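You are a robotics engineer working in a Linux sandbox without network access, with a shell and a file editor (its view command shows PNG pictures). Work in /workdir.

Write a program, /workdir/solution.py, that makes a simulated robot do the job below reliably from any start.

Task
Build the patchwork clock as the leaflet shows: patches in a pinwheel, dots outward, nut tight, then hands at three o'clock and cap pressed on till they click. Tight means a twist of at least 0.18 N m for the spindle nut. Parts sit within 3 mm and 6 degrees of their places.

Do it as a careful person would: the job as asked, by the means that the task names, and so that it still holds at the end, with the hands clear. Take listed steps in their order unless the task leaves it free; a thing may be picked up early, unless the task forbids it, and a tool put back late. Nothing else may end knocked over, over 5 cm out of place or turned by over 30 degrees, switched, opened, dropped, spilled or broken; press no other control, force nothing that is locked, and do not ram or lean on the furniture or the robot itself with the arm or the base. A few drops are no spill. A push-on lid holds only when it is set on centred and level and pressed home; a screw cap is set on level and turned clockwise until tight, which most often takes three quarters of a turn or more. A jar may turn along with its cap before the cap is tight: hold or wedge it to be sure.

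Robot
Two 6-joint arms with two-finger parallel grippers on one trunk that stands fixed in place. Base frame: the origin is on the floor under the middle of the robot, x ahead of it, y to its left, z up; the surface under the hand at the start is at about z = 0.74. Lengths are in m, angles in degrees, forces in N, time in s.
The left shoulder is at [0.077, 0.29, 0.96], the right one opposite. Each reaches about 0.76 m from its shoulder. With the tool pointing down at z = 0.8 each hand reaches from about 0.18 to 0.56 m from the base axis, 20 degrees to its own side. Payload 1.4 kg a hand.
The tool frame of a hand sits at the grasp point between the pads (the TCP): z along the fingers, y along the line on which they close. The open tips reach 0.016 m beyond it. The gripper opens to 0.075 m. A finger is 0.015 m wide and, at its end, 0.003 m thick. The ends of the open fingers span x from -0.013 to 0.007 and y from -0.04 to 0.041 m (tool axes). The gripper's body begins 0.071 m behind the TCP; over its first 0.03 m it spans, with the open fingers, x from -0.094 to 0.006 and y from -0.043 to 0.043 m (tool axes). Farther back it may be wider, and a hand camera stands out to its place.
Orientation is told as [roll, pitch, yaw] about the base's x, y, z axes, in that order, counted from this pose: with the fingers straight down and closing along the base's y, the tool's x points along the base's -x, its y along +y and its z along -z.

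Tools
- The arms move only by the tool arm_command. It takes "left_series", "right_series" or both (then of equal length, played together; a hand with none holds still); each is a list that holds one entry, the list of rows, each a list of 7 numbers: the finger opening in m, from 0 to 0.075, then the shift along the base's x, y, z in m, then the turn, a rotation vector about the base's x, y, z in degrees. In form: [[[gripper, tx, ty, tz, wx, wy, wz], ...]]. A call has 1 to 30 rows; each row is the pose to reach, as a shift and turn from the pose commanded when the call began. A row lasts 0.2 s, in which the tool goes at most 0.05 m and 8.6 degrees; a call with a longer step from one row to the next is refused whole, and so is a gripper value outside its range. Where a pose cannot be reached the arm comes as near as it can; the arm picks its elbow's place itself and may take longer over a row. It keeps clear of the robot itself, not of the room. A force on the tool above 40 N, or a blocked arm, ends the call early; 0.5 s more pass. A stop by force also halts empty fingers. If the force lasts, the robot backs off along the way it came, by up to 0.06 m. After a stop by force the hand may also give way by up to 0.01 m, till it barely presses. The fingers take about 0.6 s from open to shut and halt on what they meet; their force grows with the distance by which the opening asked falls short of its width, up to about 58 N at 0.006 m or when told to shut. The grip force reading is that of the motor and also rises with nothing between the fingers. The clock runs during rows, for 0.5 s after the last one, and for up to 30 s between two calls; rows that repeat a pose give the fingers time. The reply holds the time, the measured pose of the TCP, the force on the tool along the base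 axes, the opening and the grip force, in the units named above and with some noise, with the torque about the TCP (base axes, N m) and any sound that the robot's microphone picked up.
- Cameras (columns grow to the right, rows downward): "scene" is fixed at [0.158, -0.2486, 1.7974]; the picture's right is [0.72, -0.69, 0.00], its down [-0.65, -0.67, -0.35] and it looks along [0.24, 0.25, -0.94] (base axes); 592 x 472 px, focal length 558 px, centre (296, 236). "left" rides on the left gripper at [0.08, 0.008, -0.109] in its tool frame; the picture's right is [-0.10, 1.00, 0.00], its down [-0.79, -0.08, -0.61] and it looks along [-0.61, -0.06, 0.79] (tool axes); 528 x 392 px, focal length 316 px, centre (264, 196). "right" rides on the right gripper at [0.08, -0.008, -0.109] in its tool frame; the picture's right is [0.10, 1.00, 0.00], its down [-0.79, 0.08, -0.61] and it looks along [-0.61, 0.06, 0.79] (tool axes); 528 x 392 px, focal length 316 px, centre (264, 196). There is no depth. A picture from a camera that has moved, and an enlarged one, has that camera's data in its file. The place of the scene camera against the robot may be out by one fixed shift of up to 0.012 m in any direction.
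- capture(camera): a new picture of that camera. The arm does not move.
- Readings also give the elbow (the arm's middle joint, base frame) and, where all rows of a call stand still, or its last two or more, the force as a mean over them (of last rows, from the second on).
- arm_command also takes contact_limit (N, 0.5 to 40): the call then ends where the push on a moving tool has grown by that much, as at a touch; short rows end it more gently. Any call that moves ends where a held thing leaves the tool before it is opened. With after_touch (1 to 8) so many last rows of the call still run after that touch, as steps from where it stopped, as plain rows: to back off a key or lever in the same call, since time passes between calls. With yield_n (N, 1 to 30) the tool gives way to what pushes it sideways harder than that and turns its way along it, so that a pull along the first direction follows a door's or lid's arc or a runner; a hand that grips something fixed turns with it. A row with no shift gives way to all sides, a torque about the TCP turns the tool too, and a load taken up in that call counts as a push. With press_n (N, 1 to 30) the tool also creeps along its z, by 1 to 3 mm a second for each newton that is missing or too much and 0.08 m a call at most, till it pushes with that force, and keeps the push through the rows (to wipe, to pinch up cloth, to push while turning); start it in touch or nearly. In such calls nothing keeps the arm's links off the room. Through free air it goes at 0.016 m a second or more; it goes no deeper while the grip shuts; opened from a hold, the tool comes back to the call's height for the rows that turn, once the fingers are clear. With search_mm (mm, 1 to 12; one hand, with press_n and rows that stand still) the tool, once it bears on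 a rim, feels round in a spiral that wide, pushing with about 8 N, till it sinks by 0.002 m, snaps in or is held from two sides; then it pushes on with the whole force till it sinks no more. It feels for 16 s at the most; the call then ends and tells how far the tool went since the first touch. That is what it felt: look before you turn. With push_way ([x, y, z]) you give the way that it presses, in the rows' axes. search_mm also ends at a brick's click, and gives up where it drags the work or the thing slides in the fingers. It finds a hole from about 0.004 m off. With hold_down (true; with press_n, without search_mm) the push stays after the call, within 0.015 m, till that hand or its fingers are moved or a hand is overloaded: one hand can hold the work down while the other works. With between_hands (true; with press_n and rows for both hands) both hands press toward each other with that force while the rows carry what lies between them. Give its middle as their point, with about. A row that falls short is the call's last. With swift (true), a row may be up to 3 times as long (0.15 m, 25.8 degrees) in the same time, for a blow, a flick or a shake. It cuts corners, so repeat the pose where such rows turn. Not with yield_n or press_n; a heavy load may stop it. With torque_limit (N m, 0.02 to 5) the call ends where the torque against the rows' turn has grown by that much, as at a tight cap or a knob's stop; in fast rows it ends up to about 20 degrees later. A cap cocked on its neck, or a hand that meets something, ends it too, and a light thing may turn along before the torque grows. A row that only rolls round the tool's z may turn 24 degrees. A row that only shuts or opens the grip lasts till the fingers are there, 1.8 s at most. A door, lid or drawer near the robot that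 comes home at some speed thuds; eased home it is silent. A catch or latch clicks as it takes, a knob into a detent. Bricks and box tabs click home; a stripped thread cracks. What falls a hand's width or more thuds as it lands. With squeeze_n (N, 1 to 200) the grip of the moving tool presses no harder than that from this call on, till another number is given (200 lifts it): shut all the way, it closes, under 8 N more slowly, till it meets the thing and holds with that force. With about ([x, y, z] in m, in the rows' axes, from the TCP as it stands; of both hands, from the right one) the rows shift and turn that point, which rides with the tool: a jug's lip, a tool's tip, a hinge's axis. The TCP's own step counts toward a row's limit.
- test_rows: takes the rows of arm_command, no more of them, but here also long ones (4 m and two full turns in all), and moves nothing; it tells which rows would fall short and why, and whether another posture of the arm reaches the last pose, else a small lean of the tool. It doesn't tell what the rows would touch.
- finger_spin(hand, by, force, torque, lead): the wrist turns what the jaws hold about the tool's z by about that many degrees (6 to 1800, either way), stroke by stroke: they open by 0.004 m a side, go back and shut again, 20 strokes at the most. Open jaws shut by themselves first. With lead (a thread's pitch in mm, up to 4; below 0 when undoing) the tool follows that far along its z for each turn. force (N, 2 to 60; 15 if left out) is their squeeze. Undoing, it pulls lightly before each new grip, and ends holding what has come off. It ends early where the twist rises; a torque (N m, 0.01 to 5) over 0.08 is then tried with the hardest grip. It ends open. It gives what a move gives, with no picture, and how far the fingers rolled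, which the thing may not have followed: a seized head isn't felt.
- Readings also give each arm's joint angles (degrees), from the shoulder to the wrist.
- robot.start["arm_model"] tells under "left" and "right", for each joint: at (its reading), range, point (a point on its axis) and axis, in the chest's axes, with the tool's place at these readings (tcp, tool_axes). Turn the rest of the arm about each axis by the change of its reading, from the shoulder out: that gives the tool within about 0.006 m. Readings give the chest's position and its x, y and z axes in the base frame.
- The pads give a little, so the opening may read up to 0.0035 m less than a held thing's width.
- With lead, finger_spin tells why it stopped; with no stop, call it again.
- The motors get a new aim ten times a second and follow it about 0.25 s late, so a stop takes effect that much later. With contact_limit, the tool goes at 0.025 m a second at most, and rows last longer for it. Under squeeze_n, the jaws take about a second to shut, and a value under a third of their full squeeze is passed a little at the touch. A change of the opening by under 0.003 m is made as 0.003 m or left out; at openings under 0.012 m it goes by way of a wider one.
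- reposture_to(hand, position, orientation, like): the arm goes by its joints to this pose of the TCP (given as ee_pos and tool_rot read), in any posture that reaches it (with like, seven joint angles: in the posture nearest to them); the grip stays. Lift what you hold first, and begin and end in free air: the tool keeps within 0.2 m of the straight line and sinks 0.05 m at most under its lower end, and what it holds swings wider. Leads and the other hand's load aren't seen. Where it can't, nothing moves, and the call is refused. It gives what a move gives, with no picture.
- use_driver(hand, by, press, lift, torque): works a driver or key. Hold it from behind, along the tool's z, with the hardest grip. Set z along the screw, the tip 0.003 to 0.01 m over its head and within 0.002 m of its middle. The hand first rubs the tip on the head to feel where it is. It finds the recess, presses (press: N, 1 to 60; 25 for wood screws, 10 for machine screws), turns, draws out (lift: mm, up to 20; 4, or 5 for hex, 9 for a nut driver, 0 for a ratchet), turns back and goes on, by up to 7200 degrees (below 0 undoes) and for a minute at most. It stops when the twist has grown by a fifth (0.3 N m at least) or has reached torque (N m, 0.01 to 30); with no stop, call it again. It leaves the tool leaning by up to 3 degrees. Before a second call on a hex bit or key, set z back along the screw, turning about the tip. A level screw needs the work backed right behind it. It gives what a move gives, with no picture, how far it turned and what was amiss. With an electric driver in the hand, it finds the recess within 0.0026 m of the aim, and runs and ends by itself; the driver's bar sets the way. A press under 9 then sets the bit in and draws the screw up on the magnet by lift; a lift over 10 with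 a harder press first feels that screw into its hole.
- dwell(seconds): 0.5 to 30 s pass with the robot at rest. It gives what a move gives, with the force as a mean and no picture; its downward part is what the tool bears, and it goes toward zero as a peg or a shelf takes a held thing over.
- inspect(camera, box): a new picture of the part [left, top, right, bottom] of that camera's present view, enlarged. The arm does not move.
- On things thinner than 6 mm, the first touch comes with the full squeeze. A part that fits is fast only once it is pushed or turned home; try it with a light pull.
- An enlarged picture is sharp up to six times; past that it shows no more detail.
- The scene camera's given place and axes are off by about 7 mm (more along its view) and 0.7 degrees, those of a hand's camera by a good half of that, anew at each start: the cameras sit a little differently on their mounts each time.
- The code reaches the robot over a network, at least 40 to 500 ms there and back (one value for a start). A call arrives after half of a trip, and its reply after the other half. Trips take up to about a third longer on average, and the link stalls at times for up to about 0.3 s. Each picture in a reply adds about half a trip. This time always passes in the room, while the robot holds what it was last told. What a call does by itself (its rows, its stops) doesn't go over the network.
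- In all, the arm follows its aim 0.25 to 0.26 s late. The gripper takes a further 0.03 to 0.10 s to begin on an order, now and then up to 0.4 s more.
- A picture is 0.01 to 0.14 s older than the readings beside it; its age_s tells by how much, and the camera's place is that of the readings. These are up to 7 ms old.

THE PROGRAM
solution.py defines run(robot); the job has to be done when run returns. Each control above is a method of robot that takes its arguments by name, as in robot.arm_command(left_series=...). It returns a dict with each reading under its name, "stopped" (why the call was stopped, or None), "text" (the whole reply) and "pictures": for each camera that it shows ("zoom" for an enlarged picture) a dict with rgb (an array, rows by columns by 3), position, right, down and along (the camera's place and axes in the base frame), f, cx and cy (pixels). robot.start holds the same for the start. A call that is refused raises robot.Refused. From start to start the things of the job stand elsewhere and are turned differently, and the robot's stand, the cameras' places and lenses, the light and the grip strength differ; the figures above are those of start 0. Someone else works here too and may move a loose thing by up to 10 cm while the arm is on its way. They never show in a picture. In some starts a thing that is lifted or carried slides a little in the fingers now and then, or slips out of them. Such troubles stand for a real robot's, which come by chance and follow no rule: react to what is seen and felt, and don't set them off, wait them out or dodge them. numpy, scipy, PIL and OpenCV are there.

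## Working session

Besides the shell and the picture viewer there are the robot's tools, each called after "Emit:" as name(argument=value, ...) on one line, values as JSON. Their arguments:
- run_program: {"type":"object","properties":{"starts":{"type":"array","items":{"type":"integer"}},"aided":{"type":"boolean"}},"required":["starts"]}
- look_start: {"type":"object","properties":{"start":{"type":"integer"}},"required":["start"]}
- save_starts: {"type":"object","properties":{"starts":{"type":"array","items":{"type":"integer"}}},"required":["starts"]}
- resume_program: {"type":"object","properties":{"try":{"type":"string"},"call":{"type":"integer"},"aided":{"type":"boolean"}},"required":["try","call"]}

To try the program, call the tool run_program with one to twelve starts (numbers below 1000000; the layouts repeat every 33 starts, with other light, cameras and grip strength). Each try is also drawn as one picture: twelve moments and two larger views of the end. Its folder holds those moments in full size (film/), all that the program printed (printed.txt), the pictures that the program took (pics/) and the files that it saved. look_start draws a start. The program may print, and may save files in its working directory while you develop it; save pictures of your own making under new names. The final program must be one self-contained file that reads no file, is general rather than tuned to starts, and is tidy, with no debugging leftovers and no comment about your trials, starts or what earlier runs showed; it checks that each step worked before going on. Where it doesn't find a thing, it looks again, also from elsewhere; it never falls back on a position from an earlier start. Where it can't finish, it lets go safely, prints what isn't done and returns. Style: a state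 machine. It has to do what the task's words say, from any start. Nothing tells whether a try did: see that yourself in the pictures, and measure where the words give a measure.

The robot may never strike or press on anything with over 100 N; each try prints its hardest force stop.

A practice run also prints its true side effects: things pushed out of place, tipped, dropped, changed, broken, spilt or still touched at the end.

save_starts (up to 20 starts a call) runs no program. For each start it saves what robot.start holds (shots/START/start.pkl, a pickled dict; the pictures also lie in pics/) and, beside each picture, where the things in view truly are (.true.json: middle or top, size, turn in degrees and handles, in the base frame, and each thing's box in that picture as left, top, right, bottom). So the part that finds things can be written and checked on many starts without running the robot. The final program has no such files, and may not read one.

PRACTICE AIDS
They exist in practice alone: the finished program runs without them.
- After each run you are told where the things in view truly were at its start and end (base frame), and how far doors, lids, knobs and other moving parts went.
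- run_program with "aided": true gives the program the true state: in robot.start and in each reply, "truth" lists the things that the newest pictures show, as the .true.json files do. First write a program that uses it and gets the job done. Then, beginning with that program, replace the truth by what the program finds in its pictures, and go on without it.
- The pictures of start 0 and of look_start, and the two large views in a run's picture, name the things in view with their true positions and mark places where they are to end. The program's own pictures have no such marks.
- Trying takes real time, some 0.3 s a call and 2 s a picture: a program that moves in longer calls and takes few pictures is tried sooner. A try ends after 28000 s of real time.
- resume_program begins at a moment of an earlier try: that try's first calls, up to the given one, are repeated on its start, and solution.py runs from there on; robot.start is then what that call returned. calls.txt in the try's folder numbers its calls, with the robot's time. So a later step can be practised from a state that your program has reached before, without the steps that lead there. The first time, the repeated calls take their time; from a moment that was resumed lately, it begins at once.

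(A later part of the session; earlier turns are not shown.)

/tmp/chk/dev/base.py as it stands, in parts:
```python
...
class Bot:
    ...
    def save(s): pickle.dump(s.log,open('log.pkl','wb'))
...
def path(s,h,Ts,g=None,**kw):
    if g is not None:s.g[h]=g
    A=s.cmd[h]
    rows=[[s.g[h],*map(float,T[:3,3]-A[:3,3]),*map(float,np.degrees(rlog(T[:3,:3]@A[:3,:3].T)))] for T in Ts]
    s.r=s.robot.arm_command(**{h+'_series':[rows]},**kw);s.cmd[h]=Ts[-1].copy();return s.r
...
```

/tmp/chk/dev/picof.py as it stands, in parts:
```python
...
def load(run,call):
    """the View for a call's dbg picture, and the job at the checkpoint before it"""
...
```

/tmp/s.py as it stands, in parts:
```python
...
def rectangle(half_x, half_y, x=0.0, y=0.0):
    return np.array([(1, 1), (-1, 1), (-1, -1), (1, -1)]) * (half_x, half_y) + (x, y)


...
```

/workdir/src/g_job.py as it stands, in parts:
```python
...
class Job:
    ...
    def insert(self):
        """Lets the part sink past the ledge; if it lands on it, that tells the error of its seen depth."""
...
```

View /workdir/runs/072_start342/film.png

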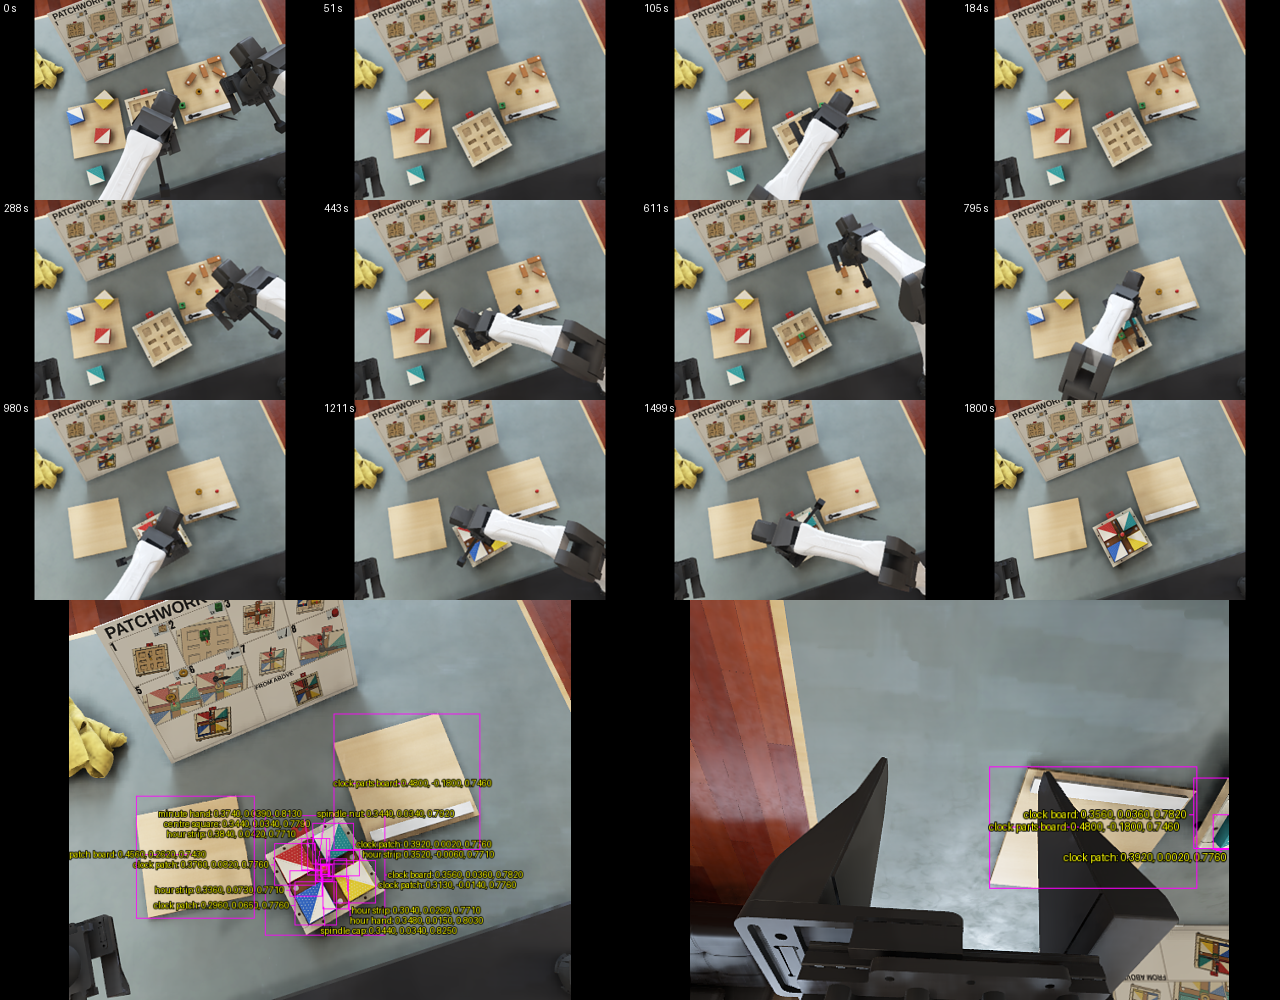

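Emit:
run_program(starts=[345,346,347,348,349,350,351,352,353,354,355,356])

```text
start 345: the program ran to its end; ended at 3404 s after 2474 calls; force stops 0; side effects: none; picture: runs/076_start345/film.png
truly, at the start (base frame, m): clock board middle [0.493, 0.007, 0.782], turned -85.0 degrees; clock patch middle [0.444, 0.158, 0.758], turned -52.0 degrees; clock patch middle [0.455, 0.303, 0.758], turned 113.0 degrees; clock patch middle [0.636, 0.162, 0.752], turned -169.0 degrees; clock patch middle [0.538, 0.224, 0.758], turned -86.0 degrees; hour strip middle [0.475, -0.146, 0.753], turned 163.0 degrees; hour strip middle [0.637, -0.127, 0.753], turned -103.0 degrees; hour strip middle [0.595, -0.253, 0.753], turned -93.0 degrees; hour strip middle [0.565, -0.326, 0.753], turned -13.0 degrees; centre square middle [0.525, -0.121, 0.755], turned 55.0 degrees; spindle nut middle [0.504, -0.254, 0.75], turned -116.0 degrees; hour hand middle [0.435, -0.149, 0.757], turned -93.0 degrees; minute hand middle [0.429, -0.266, 0.757], turned 177.0 degrees; spindle cap middle [0.508, -0.32, 0.752], turned -11.0 degrees; patch board middle [0.515, 0.215, 0.743], turned -90.0 degrees; clock parts board middle [0.526, -0.221, 0.746], turned -93.0 degrees
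truly, at the end (base frame, m): clock board middle [0.492, 0.006, 0.782], turned -86.0 degrees; clock patch middle [0.293, -0.105, 0.752], turned -174.0 degrees; clock patch middle [0.523, -0.032, 0.776], turned -176.0 degrees; clock patch middle [0.443, -0.038, 0.776], turned 94.0 degrees; clock patch middle [0.227, 0.185, 0.752], turned 159.0 degrees; hour strip middle [0.44, 0.002, 0.771], turned 95.0 degrees; hour strip middle [0.52, 0.008, 0.771], turned -87.0 degrees; hour strip middle [0.483, -0.035, 0.771], turned -175.0 degrees; centre square middle [0.479, 0.006, 0.779], turned 3.0 degrees; spindle nut middle [0.48, 0.005, 0.801], turned -178.0 degrees; hour hand middle [0.435, -0.149, 0.757], turned -93.0 degrees; minute hand middle [0.429, -0.266, 0.757], turned 177.0 degrees; spindle cap middle [0.508, -0.32, 0.752], turned -11.0 degrees; clock parts board middle [0.526, -0.221, 0.746], turned -93.0 degrees; patch board middle [0.515, 0.215, 0.743], turned -90.0 degrees
While in state 'regrip': a straight move is out of reach
While in state 'tamp': the clock is not where it was
While in state 'slide': the right arm does not get to where it should
While in state 'slide': the strip 3 is not where it was
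While in state 'pick': the strip 3 is not where it was
The strip 3 is nowhere to be seen.
While in state 'approach': another part was taken for the strip 3
The strip 3 is nowhere to be seen.
The strip 3 is nowhere to be seen.
Not done: strip 3, red patch, blue patch, nut, hour hand, minute hand, cap.

start 346: the program ran to its end; ended at 1802 s after 1315 calls; force stops 0; side effects: none; picture: runs/076_start346/film.png
truly, at the start (base frame, m): clock board middle [0.504, -0.006, 0.782], turned -90.0 degrees; clock patch middle [0.412, 0.141, 0.758], turned 118.0 degrees; clock patch middle [0.428, 0.235, 0.758], turned 103.0 degrees; clock patch middle [0.57, 0.14, 0.758], turned 161.0 degrees; clock patch middle [0.57, 0.288, 0.758], turned 138.0 degrees; hour strip middle [0.6, -0.146, 0.753], turned -90.0 degrees; hour strip middle [0.472, -0.299, 0.753], turned 1.0 degrees; hour strip middle [0.633, -0.264, 0.753], turned 64.0 degrees; hour strip middle [0.623, -0.205, 0.753], turned -86.0 degrees; centre square middle [0.516, -0.21, 0.755], turned 2.0 degrees; spindle nut middle [0.512, -0.266, 0.75], turned -177.0 degrees; hour hand middle [0.443, -0.16, 0.759], turned -159.0 degrees; minute hand middle [0.4, -0.274, 0.752], turned 113.0 degrees; spindle cap middle [0.551, -0.323, 0.752], turned 116.0 degrees; clock parts board middle [0.53, -0.23, 0.746], turned -90.0 degrees; patch board middle [0.498, 0.222, 0.743], turned -88.0 degrees
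truly, at the end (base frame, m): clock board middle [0.5, -0.006, 0.782], turned -87.0 degrees; clock patch middle [0.527, 0.036, 0.776], turned -87.0 degrees; clock patch middle [0.531, -0.044, 0.776], turned -177.0 degrees; clock patch middle [0.45, -0.049, 0.776], turned 93.0 degrees; clock patch middle [0.446, 0.032, 0.776], turned 3.0 degrees; hour strip middle [0.529, -0.004, 0.771], turned -87.0 degrees; hour strip middle [0.491, -0.047, 0.771], turned -177.0 degrees; hour strip middle [0.448, -0.009, 0.771], turned 93.0 degrees; hour strip middle [0.486, 0.034, 0.771], turned 3.0 degrees; centre square middle [0.489, -0.007, 0.779], turned 3.0 degrees; spindle nut middle [0.488, -0.006, 0.792], turned -93.0 degrees; hour hand middle [0.489, -0.025, 0.803], turned -87.0 degrees; minute hand middle [0.518, -0.005, 0.813], turned -87.0 degrees; spindle cap middle [0.488, -0.006, 0.825], turned 168.0 degrees; patch board middle [0.498, 0.222, 0.743], turned -88.0 degrees; clock parts board middle [0.53, -0.23, 0.746], turned -90.0 degrees
The clock is built.

start 347: the program ran to its end; ended at 1893 s after 1293 calls; force stops 0; side effects: none; picture: runs/076_start347/film.png
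truly, at the start (base frame, m): clock board middle [0.469, 0.095, 0.782], turned -90.0 degrees; clock patch middle [0.361, 0.292, 0.757], turned -134.0 degrees; clock patch middle [0.378, 0.42, 0.757], turned 13.0 degrees; clock patch middle [0.51, 0.287, 0.758], turned -153.0 degrees; clock patch middle [0.548, 0.373, 0.758], turned 173.0 degrees; hour strip middle [0.549, -0.037, 0.753], turned -86.0 degrees; hour strip middle [0.581, -0.074, 0.753], turned -93.0 degrees; hour strip middle [0.444, -0.034, 0.753], turned 159.0 degrees; hour strip middle [0.529, -0.208, 0.753], turned 162.0 degrees; centre square middle [0.434, -0.223, 0.755], turned 89.0 degrees; spindle nut middle [0.475, -0.132, 0.75], turned -78.0 degrees; hour hand middle [0.374, -0.055, 0.757], turned 115.0 degrees; minute hand middle [0.234, -0.134, 0.744], turned -28.0 degrees; spindle cap middle [0.48, -0.224, 0.752], turned 38.0 degrees; patch board middle [0.465, 0.315, 0.743], turned -90.0 degrees; clock parts board middle [0.484, -0.125, 0.746], turned -86.0 degrees
truly, at the end (base frame, m): clock board middle [0.466, 0.095, 0.782], turned -90.0 degrees; clock patch middle [0.494, 0.136, 0.776], turned -90.0 degrees; clock patch middle [0.495, 0.054, 0.776], turned -180.0 degrees; clock patch middle [0.414, 0.054, 0.776], turned 91.0 degrees; clock patch middle [0.413, 0.135, 0.776], turned 0.0 degrees; hour strip middle [0.414, 0.095, 0.771], turned 90.0 degrees; hour strip middle [0.454, 0.135, 0.771], turned 0.0 degrees; hour strip middle [0.495, 0.095, 0.771], turned -90.0 degrees; hour strip middle [0.454, 0.054, 0.771], turned -180.0 degrees; centre square middle [0.454, 0.095, 0.779], turned 90.0 degrees; spindle nut middle [0.454, 0.095, 0.792], turned -72.0 degrees; hour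 hand middle [0.454, 0.076, 0.803], turned -90.0 degrees; minute hand middle [0.484, 0.095, 0.813], turned -90.0 degrees; spindle cap middle [0.454, 0.095, 0.825], turned 40.0 degrees; patch board middle [0.465, 0.315, 0.743], turned -90.0 degrees; clock parts board middle [0.484, -0.125, 0.746], turned -86.0 degrees
The clock is built.

start 348: the program ran to its end; ended at 1703 s after 1299 calls; force stops 0; side effects: none; picture: runs/076_start348/film.png
truly, at the start (base frame, m): clock board middle [0.457, 0.107, 0.782], turned 89.0 degrees; clock patch middle [0.415, 0.257, 0.758], turned -10.0 degrees; clock patch middle [0.393, 0.36, 0.758], turned -87.0 degrees; clock patch middle [0.527, 0.284, 0.758], turned -104.0 degrees; clock patch middle [0.608, 0.397, 0.752], turned 126.0 degrees; hour strip middle [0.527, -0.037, 0.753], turned -163.0 degrees; hour strip middle [0.551, -0.102, 0.753], turned -91.0 degrees; hour strip middle [0.55, -0.158, 0.753], turned -91.0 degrees; hour strip middle [0.505, -0.23, 0.753], turned 10.0 degrees; centre square middle [0.426, -0.234, 0.755], turned 64.0 degrees; spindle nut middle [0.479, -0.146, 0.75], turned 82.0 degrees; hour hand middle [0.393, -0.023, 0.76], turned 175.0 degrees; minute hand middle [0.321, -0.168, 0.744], turned 12.0 degrees; spindle cap middle [0.459, -0.198, 0.752], turned 179.0 degrees; patch board middle [0.445, 0.313, 0.743], turned -87.0 degrees; clock parts board middle [0.48, -0.128, 0.746], turned -91.0 degrees
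truly, at the end (base frame, m): clock board middle [0.457, 0.107, 0.782], turned 89.0 degrees; clock patch middle [0.428, 0.067, 0.776], turned 90.0 degrees; clock patch middle [0.429, 0.148, 0.776], turned -1.0 degrees; clock patch middle [0.51, 0.147, 0.776], turned -91.0 degrees; clock patch middle [0.509, 0.066, 0.776], turned 179.0 degrees; hour strip middle [0.509, 0.107, 0.771], turned -91.0 degrees; hour strip middle [0.428, 0.107, 0.771], turned 89.0 degrees; hour strip middle [0.469, 0.147, 0.771], turned -1.0 degrees; hour strip middle [0.468, 0.066, 0.771], turned 179.0 degrees; centre square middle [0.469, 0.107, 0.779], turned 89.0 degrees; spindle nut middle [0.469, 0.107, 0.792], turned 25.0 degrees; hour hand middle [0.469, 0.125, 0.803], turned 90.0 degrees; minute hand middle [0.439, 0.107, 0.813], turned 89.0 degrees; spindle cap middle [0.469, 0.107, 0.825], turned -47.0 degrees; patch board middle [0.445, 0.313, 0.743], turned -87.0 degrees; clock parts board middle [0.48, -0.128, 0.746], turned -91.0 degrees
The clock is built.

start 349: the program ran to its end; ended at 1460 s after 1262 calls; force stops 0; side effects: none; picture: runs/076_start349/film.png
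truly, at the start (base frame, m): clock board middle [0.46, -0.01, 0.782], turned -91.0 degrees; clock patch middle [0.433, 0.128, 0.758], turned 99.0 degrees; clock patch middle [0.356, 0.259, 0.756], turned -102.0 degrees; clock patch middle [0.598, 0.207, 0.752], turned 132.0 degrees; clock patch middle [0.515, 0.265, 0.758], turned 0.0 degrees; hour strip middle [0.585, -0.154, 0.753], turned 110.0 degrees; hour strip middle [0.55, -0.202, 0.753], turned -90.0 degrees; hour strip middle [0.56, -0.26, 0.753], turned -87.0 degrees; hour strip middle [0.421, -0.334, 0.753], turned 166.0 degrees; centre square middle [0.49, -0.337, 0.755], turned -90.0 degrees; spindle nut middle [0.492, -0.263, 0.75], turned -29.0 degrees; hour hand middle [0.437, -0.188, 0.75], turned -41.0 degrees; minute hand middle [0.365, -0.278, 0.755], turned -86.0 degrees; spindle cap middle [0.46, -0.3, 0.752], turned 180.0 degrees; patch board middle [0.465, 0.215, 0.743], turned -90.0 degrees; clock parts board middle [0.48, -0.23, 0.746], turned -90.0 degrees
truly, at the end (base frame, m): clock board middle [0.459, -0.009, 0.782], turned -88.0 degrees; clock patch middle [0.485, 0.032, 0.776], turned -88.0 degrees; clock patch middle [0.489, -0.049, 0.776], turned -177.0 degrees; clock patch middle [0.408, -0.052, 0.776], turned 92.0 degrees; clock patch middle [0.404, 0.029, 0.776], turned 2.0 degrees; hour strip middle [0.406, -0.012, 0.771], turned 92.0 degrees; hour strip middle [0.487, -0.008, 0.771], turned -88.0 degrees; hour strip middle [0.445, 0.031, 0.771], turned 2.0 degrees; hour strip middle [0.448, -0.05, 0.771], turned -178.0 degrees; centre square middle [0.446, -0.01, 0.779], turned -89.0 degrees; spindle nut middle [0.447, -0.01, 0.792], turned 13.0 degrees; hour hand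 middle [0.447, -0.028, 0.803], turned -87.0 degrees; minute hand middle [0.477, -0.009, 0.813], turned -87.0 degrees; spindle cap middle [0.447, -0.01, 0.825], turned -175.0 degrees; patch board middle [0.465, 0.215, 0.743], turned -90.0 degrees; clock parts board middle [0.48, -0.23, 0.746], turned -90.0 degrees
While in state 'pick': a straight move is out of reach
The clock is built.

start 350: the program ran to its end; ended at 1706 s after 1385 calls; force stops 0; side effects: none; picture: runs/076_start350/film.png
truly, at the start (base frame, m): clock board middle [0.457, -0.05, 0.782], turned -90.0 degrees; clock patch middle [0.371, 0.081, 0.758], turned -103.0 degrees; clock patch middle [0.369, 0.254, 0.758], turned 19.0 degrees; clock patch middle [0.582, 0.111, 0.752], turned -7.0 degrees; clock patch middle [0.558, 0.25, 0.758], turned 126.0 degrees; hour strip middle [0.556, -0.178, 0.753], turned 138.0 degrees; hour strip middle [0.501, -0.283, 0.753], turned 177.0 degrees; hour strip middle [0.565, -0.296, 0.753], turned 80.0 degrees; hour strip middle [0.554, -0.379, 0.753], turned 108.0 degrees; centre square middle [0.424, -0.383, 0.755], turned 153.0 degrees; spindle nut middle [0.45, -0.218, 0.75], turned -161.0 degrees; hour hand middle [0.393, -0.205, 0.757], turned -94.0 degrees; minute hand middle [0.325, -0.325, 0.744], turned 140.0 degrees; spindle cap middle [0.491, -0.356, 0.752], turned 52.0 degrees; clock parts board middle [0.483, -0.277, 0.746], turned -94.0 degrees; patch board middle [0.465, 0.165, 0.743], turned -90.0 degrees
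truly, at the end (base frame, m): clock board middle [0.456, -0.051, 0.782], turned -90.0 degrees; clock patch middle [0.484, -0.011, 0.776], turned -90.0 degrees; clock patch middle [0.485, -0.091, 0.776], turned -180.0 degrees; clock patch middle [0.403, -0.092, 0.776], turned 90.0 degrees; clock patch middle [0.403, -0.011, 0.776], turned 0.0 degrees; hour strip middle [0.403, -0.051, 0.771], turned 90.0 degrees; hour strip middle [0.444, -0.092, 0.771], turned -180.0 degrees; hour strip middle [0.444, -0.011, 0.771], turned 0.0 degrees; hour strip middle [0.484, -0.051, 0.771], turned -90.0 degrees; centre square middle [0.444, -0.052, 0.779], turned 180.0 degrees; spindle nut middle [0.444, -0.051, 0.792], turned -127.0 degrees; hour hand middle [0.444, -0.07, 0.803], turned -91.0 degrees; minute hand middle [0.474, -0.051, 0.813], turned -90.0 degrees; spindle cap middle [0.444, -0.051, 0.825], turned 105.0 degrees; clock parts board middle [0.483, -0.277, 0.746], turned -93.0 degrees; patch board middle [0.464, 0.165, 0.743], turned -90.0 degrees
The clock is built.

start 351: the program ran to its end; ended at 1489 s after 1118 calls; force stops 0; side effects: none; picture: runs/076_start351/film.png
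truly, at the start (base frame, m): clock board middle [0.444, 0.05, 0.782], turned -88.0 degrees; clock patch middle [0.387, 0.227, 0.758], turned -75.0 degrees; clock patch middle [0.385, 0.321, 0.758], turned -62.0 degrees; clock patch middle [0.557, 0.195, 0.758], turned -171.0 degrees; clock patch middle [0.499, 0.36, 0.758], turned -53.0 degrees; hour strip middle [0.477, -0.081, 0.753], turned -165.0 degrees; hour strip middle [0.55, -0.152, 0.753], turned -90.0 degrees; hour strip middle [0.589, -0.072, 0.753], turned -158.0 degrees; hour strip middle [0.483, -0.286, 0.753], turned -81.0 degrees; centre square middle [0.423, -0.084, 0.755], turned 16.0 degrees; spindle nut middle [0.46, -0.18, 0.75], turned 180.0 degrees; hour hand middle [0.352, -0.094, 0.744], turned 79.0 degrees; minute hand middle [0.349, -0.216, 0.752], turned 89.0 degrees; spindle cap middle [0.436, -0.218, 0.752], turned -50.0 degrees; clock parts board middle [0.48, -0.18, 0.746], turned -90.0 degrees; patch board middle [0.465, 0.265, 0.743], turned -90.0 degrees
truly, at the end (base frame, m): clock board middle [0.44, 0.051, 0.782], turned -89.0 degrees; clock patch middle [0.468, 0.093, 0.776], turned -89.0 degrees; clock patch middle [0.47, 0.012, 0.776], turned -179.0 degrees; clock patch middle [0.389, 0.01, 0.776], turned 91.0 degrees; clock patch middle [0.387, 0.091, 0.776], turned 1.0 degrees; hour strip middle [0.388, 0.05, 0.771], turned 92.0 degrees; hour strip middle [0.469, 0.052, 0.771], turned -89.0 degrees; hour strip middle [0.429, 0.011, 0.771], turned -179.0 degrees; hour strip middle [0.428, 0.092, 0.771], turned 2.0 degrees; centre square middle [0.428, 0.052, 0.779], turned 3.0 degrees; spindle nut middle [0.429, 0.051, 0.792], turned -86.0 degrees; hour hand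 middle [0.429, 0.033, 0.803], turned -89.0 degrees; minute hand middle [0.458, 0.052, 0.813], turned -89.0 degrees; spindle cap middle [0.429, 0.051, 0.825], turned 45.0 degrees; patch board middle [0.465, 0.265, 0.743], turned -90.0 degrees; clock parts board middle [0.48, -0.18, 0.746], turned -90.0 degrees
The clock is built.

start 352: the program ran to its end; ended at 1435 s after 1159 calls; force stops 0; side effects: none; picture: runs/076_start352/film.png
truly, at the start (base frame, m): clock board middle [0.475, 0.041, 0.782], turned -92.0 degrees; clock patch middle [0.376, 0.192, 0.758], turned 150.0 degrees; clock patch middle [0.382, 0.32, 0.758], turned -98.0 degrees; clock patch middle [0.501, 0.189, 0.758], turned 23.0 degrees; clock patch middle [0.546, 0.361, 0.758], turned 96.0 degrees; hour strip middle [0.423, -0.117, 0.753], turned 2.0 degrees; hour strip middle [0.55, -0.152, 0.753], turned -90.0 degrees; hour strip middle [0.55, -0.208, 0.753], turned -90.0 degrees; hour strip middle [0.536, -0.279, 0.753], turned -2.0 degrees; centre square middle [0.51, -0.082, 0.755], turned 176.0 degrees; spindle nut middle [0.476, -0.133, 0.75], turned -1.0 degrees; hour hand middle [0.385, -0.114, 0.757], turned -90.0 degrees; minute hand middle [0.336, -0.201, 0.744], turned 37.0 degrees; spindle cap middle [0.47, -0.28, 0.752], turned 147.0 degrees; patch board middle [0.465, 0.265, 0.743], turned -90.0 degrees; clock parts board middle [0.48, -0.18, 0.746], turned -90.0 degrees
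truly, at the end (base frame, m): clock board middle [0.474, 0.04, 0.782], turned -92.0 degrees; clock patch middle [0.503, 0.08, 0.776], turned -92.0 degrees; clock patch middle [0.501, -0.001, 0.776], turned 179.0 degrees; clock patch middle [0.42, 0.001, 0.776], turned 88.0 degrees; clock patch middle [0.422, 0.082, 0.776], turned -2.0 degrees; hour strip middle [0.46, 0.0, 0.771], turned 179.0 degrees; hour strip middle [0.463, 0.081, 0.771], turned -2.0 degrees; hour strip middle [0.502, 0.039, 0.771], turned -92.0 degrees; hour strip middle [0.421, 0.041, 0.771], turned 88.0 degrees; centre square middle [0.462, 0.041, 0.779], turned 178.0 degrees; spindle nut middle [0.462, 0.04, 0.792], turned 18.0 degrees; hour hand middle [0.461, 0.022, 0.803], turned -92.0 degrees; minute hand middle [0.492, 0.04, 0.813], turned -91.0 degrees; spindle cap middle [0.462, 0.04, 0.825], turned -164.0 degrees; patch board middle [0.465, 0.265, 0.743], turned -90.0 degrees; clock parts board middle [0.48, -0.18, 0.746], turned -90.0 degrees
The clock is built.

start 353: the program ran to its end; ended at 1968 s after 1273 calls; force stops 0; side effects: none; picture: runs/076_start353/film.png
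truly, at the start (base frame, m): clock board middle [0.389, 0.048, 0.782], turned -95.0 degrees; clock patch middle [0.397, 0.199, 0.758], turned -129.0 degrees; clock patch middle [0.334, 0.293, 0.752], turned 127.0 degrees; clock patch middle [0.498, 0.216, 0.758], turned -19.0 degrees; clock patch middle [0.529, 0.347, 0.758], turned 136.0 degrees; hour strip middle [0.578, -0.108, 0.753], turned -24.0 degrees; hour strip middle [0.504, -0.142, 0.753], turned -82.0 degrees; hour strip middle [0.528, -0.195, 0.753], turned -69.0 degrees; hour strip middle [0.576, -0.261, 0.753], turned -20.0 degrees; centre square middle [0.444, -0.09, 0.755], turned -41.0 degrees; spindle nut middle [0.442, -0.183, 0.75], turned 5.0 degrees; hour hand middle [0.385, -0.114, 0.757], turned -90.0 degrees; minute hand middle [0.355, -0.226, 0.745], turned -106.0 degrees; spindle cap middle [0.436, -0.282, 0.752], turned 114.0 degrees; patch board middle [0.469, 0.265, 0.743], turned -88.0 degrees; clock parts board middle [0.48, -0.18, 0.746], turned -90.0 degrees
truly, at the end (base frame, m): clock board middle [0.388, 0.047, 0.782], turned -95.0 degrees; clock patch middle [0.42, 0.084, 0.776], turned -95.0 degrees; clock patch middle [0.413, 0.004, 0.776], turned 175.0 degrees; clock patch middle [0.332, 0.011, 0.776], turned 85.0 degrees; clock patch middle [0.339, 0.092, 0.776], turned -5.0 degrees; hour strip middle [0.38, 0.088, 0.771], turned -5.0 degrees; hour strip middle [0.416, 0.044, 0.771], turned -95.0 degrees; hour strip middle [0.336, 0.051, 0.771], turned 85.0 degrees; hour strip middle [0.372, 0.007, 0.771], turned 175.0 degrees; centre square middle [0.376, 0.047, 0.779], turned -95.0 degrees; spindle nut middle [0.376, 0.048, 0.792], turned 55.0 degrees; hour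 hand middle [0.374, 0.029, 0.803], turned -95.0 degrees; minute hand middle [0.406, 0.045, 0.813], turned -95.0 degrees; spindle cap middle [0.376, 0.048, 0.825], turned 152.0 degrees; patch board middle [0.469, 0.265, 0.743], turned -88.0 degrees; clock parts board middle [0.48, -0.18, 0.746], turned -90.0 degrees
The clock is built.

start 354: the program ran to its end; ended at 1765 s after 1466 calls; force stops 0; side effects: none; picture: runs/076_start354/film.png
truly, at the start (base frame, m): clock board middle [0.544, 0.046, 0.782], turned -89.0 degrees; clock patch middle [0.452, 0.197, 0.758], turned -128.0 degrees; clock patch middle [0.478, 0.439, 0.752], turned 162.0 degrees; clock patch middle [0.625, 0.311, 0.756], turned 164.0 degrees; clock patch middle [0.536, 0.337, 0.758], turned -16.0 degrees; hour strip middle [0.593, -0.086, 0.753], turned 157.0 degrees; hour strip middle [0.6, -0.152, 0.753], turned -90.0 degrees; hour strip middle [0.6, -0.208, 0.753], turned -90.0 degrees; hour strip middle [0.559, -0.283, 0.753], turned 167.0 degrees; centre square middle [0.481, -0.09, 0.755], turned 73.0 degrees; spindle nut middle [0.518, -0.144, 0.75], turned 174.0 degrees; hour hand middle [0.435, -0.114, 0.757], turned -90.0 degrees; minute hand middle [0.467, -0.21, 0.75], turned 2.0 degrees; spindle cap middle [0.51, -0.25, 0.752], turned 180.0 degrees; clock parts board middle [0.53, -0.18, 0.746], turned -90.0 degrees; patch board middle [0.515, 0.265, 0.743], turned -90.0 degrees
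truly, at the end (base frame, m): clock board middle [0.538, 0.049, 0.782], turned -90.0 degrees; clock patch middle [0.566, 0.089, 0.776], turned -90.0 degrees; clock patch middle [0.567, 0.008, 0.776], turned -180.0 degrees; clock patch middle [0.486, 0.008, 0.776], turned 91.0 degrees; clock patch middle [0.485, 0.089, 0.776], turned 0.0 degrees; hour strip middle [0.526, 0.008, 0.771], turned -180.0 degrees; hour strip middle [0.526, 0.089, 0.771], turned 0.0 degrees; hour strip middle [0.566, 0.049, 0.771], turned -90.0 degrees; hour strip middle [0.486, 0.048, 0.771], turned 90.0 degrees; centre square middle [0.526, 0.048, 0.779], turned 92.0 degrees; spindle nut middle [0.526, 0.049, 0.792], turned -174.0 degrees; hour hand middle [0.526, 0.03, 0.803], turned -90.0 degrees; minute hand middle [0.556, 0.049, 0.813], turned -90.0 degrees; spindle cap middle [0.526, 0.049, 0.825], turned -107.0 degrees; patch board middle [0.515, 0.265, 0.743], turned -90.0 degrees; clock parts board middle [0.53, -0.18, 0.746], turned -90.0 degrees
The clock is built.

start 355: the program ran to its end; ended at 1894 s after 1265 calls; force stops 0; side effects: none; picture: runs/076_start355/film.png
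truly, at the start (base frame, m): clock board middle [0.506, 0.098, 0.782], turned -83.0 degrees; clock patch middle [0.453, 0.271, 0.758], turned -22.0 degrees; clock patch middle [0.416, 0.373, 0.758], turned -149.0 degrees; clock patch middle [0.602, 0.255, 0.758], turned 95.0 degrees; clock patch middle [0.539, 0.392, 0.758], turned 61.0 degrees; hour strip middle [0.494, -0.054, 0.753], turned 12.0 degrees; hour strip middle [0.6, -0.102, 0.753], turned -90.0 degrees; hour strip middle [0.639, -0.151, 0.753], turned 92.0 degrees; hour strip middle [0.6, -0.214, 0.753], turned -90.0 degrees; centre square middle [0.537, -0.076, 0.755], turned 107.0 degrees; spindle nut middle [0.523, -0.122, 0.75], turned -144.0 degrees; hour hand middle [0.435, -0.064, 0.757], turned -90.0 degrees; minute hand middle [0.318, -0.164, 0.744], turned 172.0 degrees; spindle cap middle [0.51, -0.2, 0.752], turned 180.0 degrees; patch board middle [0.515, 0.315, 0.743], turned -90.0 degrees; clock parts board middle [0.53, -0.13, 0.746], turned -90.0 degrees
truly, at the end (base frame, m): clock board middle [0.409, 0.091, 0.782], turned -84.0 degrees; clock patch middle [0.433, 0.135, 0.776], turned -84.0 degrees; clock patch middle [0.441, 0.054, 0.776], turned -174.0 degrees; clock patch middle [0.36, 0.046, 0.776], turned 96.0 degrees; clock patch middle [0.352, 0.126, 0.776], turned 6.0 degrees; hour strip middle [0.356, 0.086, 0.771], turned 96.0 degrees; hour strip middle [0.437, 0.094, 0.771], turned -84.0 degrees; hour strip middle [0.401, 0.05, 0.771], turned -174.0 degrees; hour strip middle [0.393, 0.13, 0.771], turned 6.0 degrees; centre square middle [0.396, 0.09, 0.779], turned 97.0 degrees; spindle nut middle [0.397, 0.09, 0.792], turned -125.0 degrees; hour hand middle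 [0.399, 0.072, 0.803], turned -84.0 degrees; minute hand middle [0.427, 0.093, 0.813], turned -84.0 degrees; spindle cap middle [0.397, 0.09, 0.825], turned -147.0 degrees; patch board middle [0.515, 0.315, 0.743], turned -90.0 degrees; clock parts board middle [0.53, -0.13, 0.746], turned -90.0 degrees
While in state 'calibrate': the views of the clock do not agree
The clock is built.

start 356: the program ran to its end; ended at 1603 s after 1203 calls; force stops 0; side effects: none; picture: runs/076_start356/film.png
truly, at the start (base frame, m): clock board middle [0.462, -0.004, 0.782], turned -91.0 degrees; clock patch middle [0.37, 0.185, 0.758], turned -82.0 degrees; clock patch middle [0.384, 0.301, 0.758], turned -5.0 degrees; clock patch middle [0.574, 0.136, 0.756], turned -174.0 degrees; clock patch middle [0.522, 0.275, 0.758], turned -11.0 degrees; hour strip middle [0.55, -0.146, 0.753], turned -90.0 degrees; hour strip middle [0.576, -0.207, 0.753], turned 129.0 degrees; hour strip middle [0.437, -0.17, 0.753], turned 89.0 degrees; hour strip middle [0.555, -0.29, 0.753], turned -98.0 degrees; centre square middle [0.493, -0.127, 0.755], turned -21.0 degrees; spindle nut middle [0.497, -0.248, 0.75], turned 86.0 degrees; hour hand middle [0.384, -0.206, 0.758], turned -176.0 degrees; minute hand middle [0.296, -0.265, 0.744], turned 18.0 degrees; spindle cap middle [0.487, -0.285, 0.752], turned -123.0 degrees; clock parts board middle [0.48, -0.23, 0.746], turned -90.0 degrees; patch board middle [0.465, 0.215, 0.743], turned -90.0 degrees
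truly, at the end (base frame, m): clock board middle [0.462, -0.003, 0.782], turned -89.0 degrees; clock patch middle [0.49, 0.037, 0.776], turned -89.0 degrees; clock patch middle [0.491, -0.043, 0.776], turned -179.0 degrees; clock patch middle [0.41, -0.044, 0.776], turned 91.0 degrees; clock patch middle [0.409, 0.037, 0.776], turned 1.0 degrees; hour strip middle [0.449, 0.037, 0.771], turned 1.0 degrees; hour strip middle [0.409, -0.003, 0.771], turned 91.0 degrees; hour strip middle [0.45, -0.044, 0.771], turned -179.0 degrees; hour strip middle [0.49, -0.003, 0.771], turned -90.0 degrees; centre square middle [0.45, -0.003, 0.779], turned 89.0 degrees; spindle nut middle [0.45, -0.003, 0.792], turned -65.0 degrees; hour hand middle [0.45, -0.022, 0.803], turned -90.0 degrees; minute hand middle [0.48, -0.003, 0.813], turned -90.0 degrees; spindle cap middle [0.45, -0.003, 0.825], turned 102.0 degrees; clock parts board middle [0.48, -0.23, 0.746], turned -90.0 degrees; patch board middle [0.465, 0.215, 0.743], turned -90.0 degrees
The clock is built.
```

View /workdir/runs/076_start345/film.png

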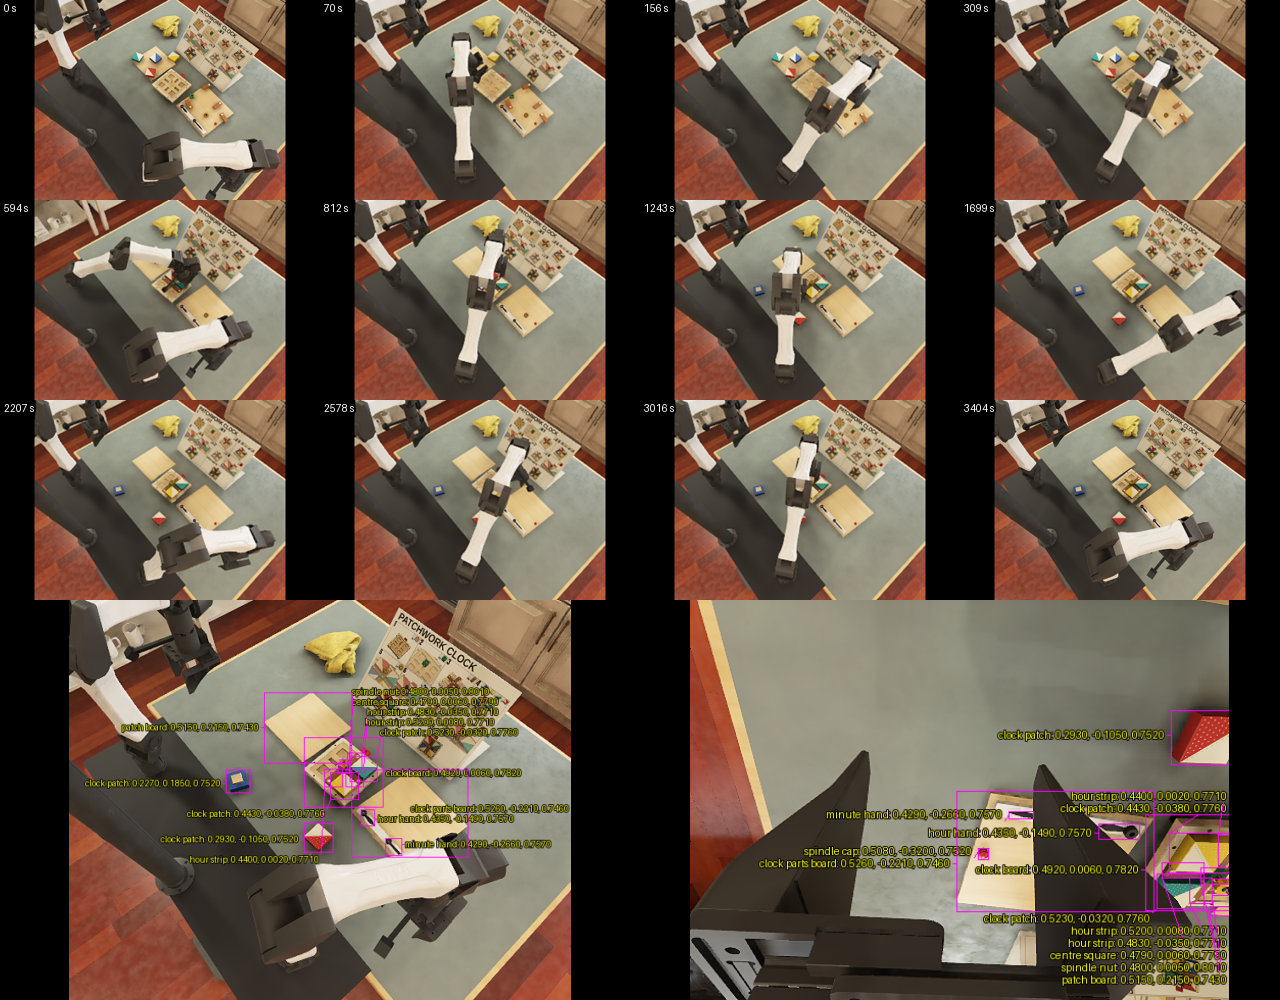

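```bash
cd /workdir && cat > dev/pc.py <<'E'
import json,glob,os,sys,numpy as np
from PIL import Image, ImageDraw
def table(run):
    P=f'/workdir/runs/{run}/'
    calls=[l.split() for l in open(P+'calls.txt')]
    pc=[c for c in calls if c[-1] in('capture','inspect')]
    fs=sorted(glob.glob(P+'pics/*.json'),key=lambda f:int(os.path.basename(f).split('_')[0]))
    fs=fs[-len(pc):]; pc=pc[-len(fs):]
    return [(int(c[0]),float(c[1]),f[:-5]) for f,c in zip(fs,pc)]
if __name__=='__main__':
    run,a,b,n=sys.argv[1],int(sys.argv[2]),int(sys.argv[3]),int(sys.argv[4]); zoom=len(sys.argv)>5
    T=[t for t in table(run) if a<=t[0]<=b and (zoom or 'zoom' not in t[2])]
    T=[T[i] for i in np.unique(np.linspace(0,len(T)-1,n).round().astype(int))]
    cols=6 if len(T)>20 else 5 if len(T)>12 else 4 if len(T)>6 else 3
    w=1584//cols;h=w*392//528
    M=Image.new('RGB',(w*cols,h*((len(T)+cols-1)//cols)))
    for k,(c,t,f) in enumerate(T):
        im=Image.open(f+'.png').convert('RGB').resize((w,h),Image.LANCZOS)
        d=ImageDraw.Draw(im);d.rectangle((0,h-12,170,h),fill='black');d.text((2,h-12),f'c{c} {t:.0f}s {os.path.basename(f)}',fill='white')
        M.paste(im,((k%cols)*w,(k//cols)*h))
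    M.save('/workdir/dev/m1.png')
E
python3 dev/pc.py 076_start345 700 1400 30
```

```text
(no output)
```

View /workdir/dev/m1.png

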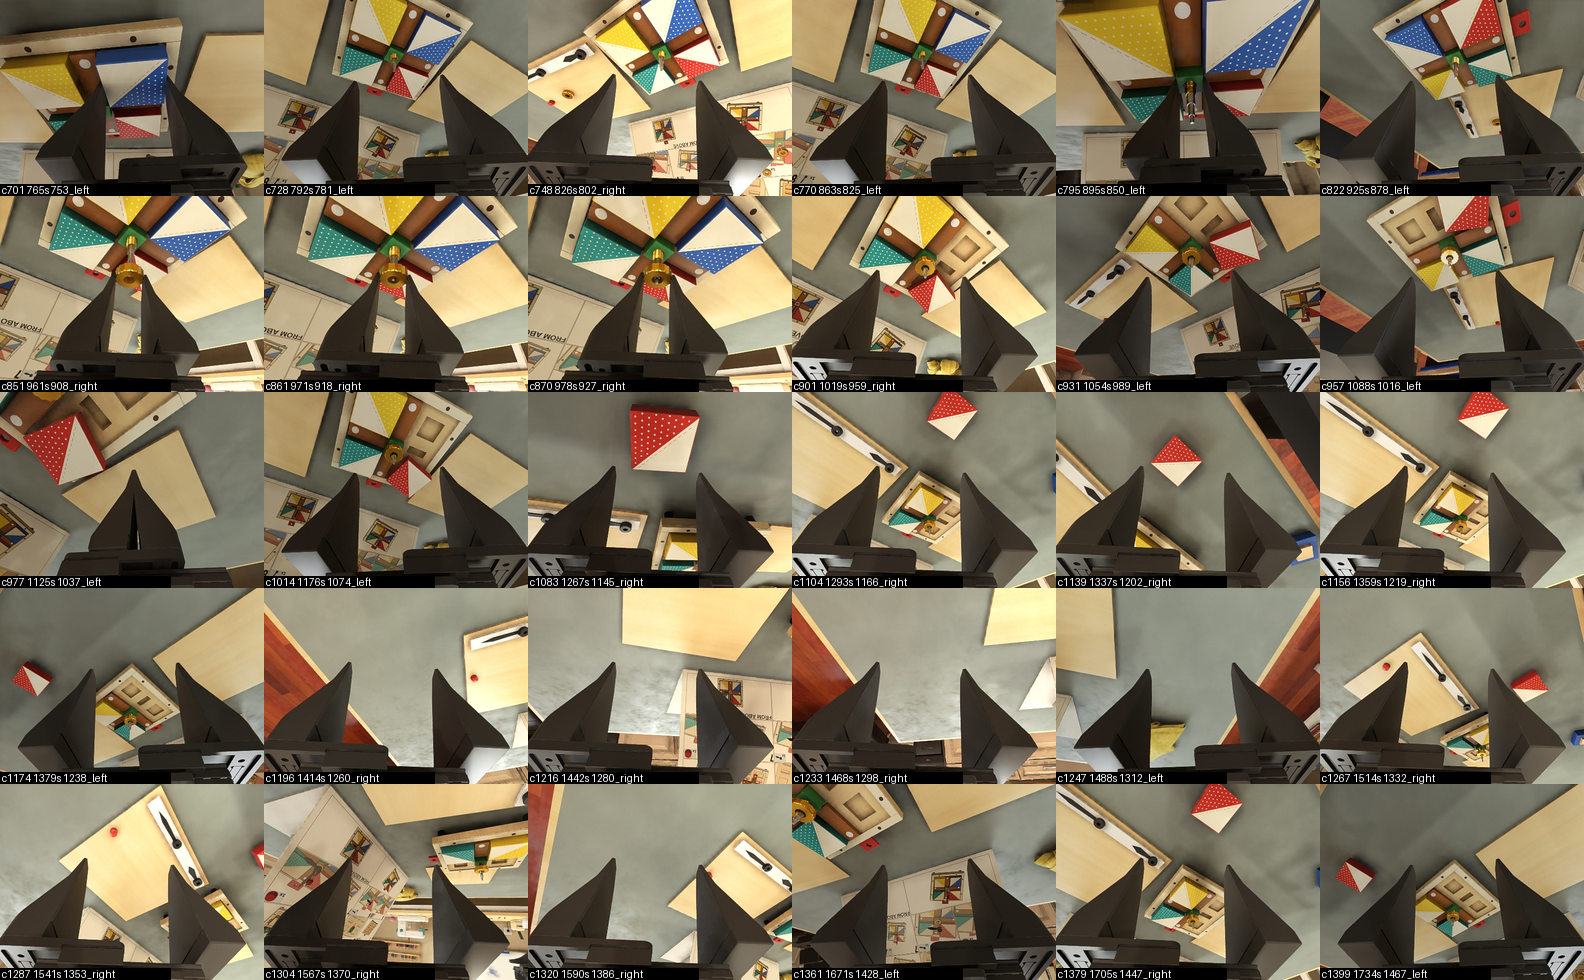

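```bash
cd /workdir && sed -n 868,903p runs/076_start345/calls.txt | tr '\n' ';'; python3 dev/pc.py 076_start345 872 903 12 z; cp dev/m1.png dev/m2.png; python3 dev/pc.py 076_start345 724 828 30 z; python3 - <<'E'
import sys; sys.path.insert(0,'/workdir/dev')
from pc import *
for c,t,f in table('076_start345'):
    if 868<=c<=903:
        j=json.load(open(f+'.json')); print(c,t,os.path.basename(f),np.round(np.array(j['position'])*1000,1),np.round(j['along'],2))
E
```

```text
868 975.9 s capture;869 977.4 s arm_command;870 977.6 s capture;871 979.9 s arm_command;872 980.7 s arm_command;873 980.9 s inspect;874 981.1 s capture;875 982.6 s arm_command;876 982.8 s capture;877 985.1 s arm_command;878 986.0 s arm_command;879 988.0 s arm_command;880 988.9 s arm_command;881 989.0 s inspect;882 989.3 s capture;883 995.1 s arm_command;884 995.9 s reposture_to;885 997.2 s arm_command;886 998.3 s arm_command;887 999.3 s arm_command;888 1000.4 s arm_command;889 1001.4 s arm_command;890 1002.5 s arm_command;891 1003.5 s arm_command;892 1004.6 s arm_command;893 1005.7 s arm_command;894 1006.7 s arm_command;895 1008.2 s arm_command;896 1009.1 s arm_command;897 1010.4 s arm_command;898 1012.8 s arm_command;899 1017.6 s arm_command;900 1018.5 s reposture_to;901 1018.6 s capture;902 1020.1 s inspect;903 1022.4 s arm_command;868 975.9 925_right [387.7 -58.3 911.2] [ 0.67  0.53 -0.51]
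870 977.6 927_right [388.7 -57.8 907.9] [ 0.68  0.53 -0.51]
873 980.9 930_zoom [387.7 -58.8 900. ] [ 0.67  0.52 -0.53]
874 981.1 931_right [387.7 -58.8 900. ] [ 0.67  0.52 -0.53]
876 982.8 933_right [389.3 -57.9 899.5] [ 0.67  0.53 -0.52]
881 989.0 938_zoom [388.5 -58.2 896. ] [ 0.67  0.52 -0.53]
882 989.3 939_right [388.5 -58.2 896. ] [ 0.67  0.52 -0.53]
901 1018.6 959_right [389.5 -70.6 975.8] [ 0.56  0.47 -0.69]
902 1020.1 960_zoom [389.5 -70.6 975.8] [ 0.56  0.47 -0.69]
```

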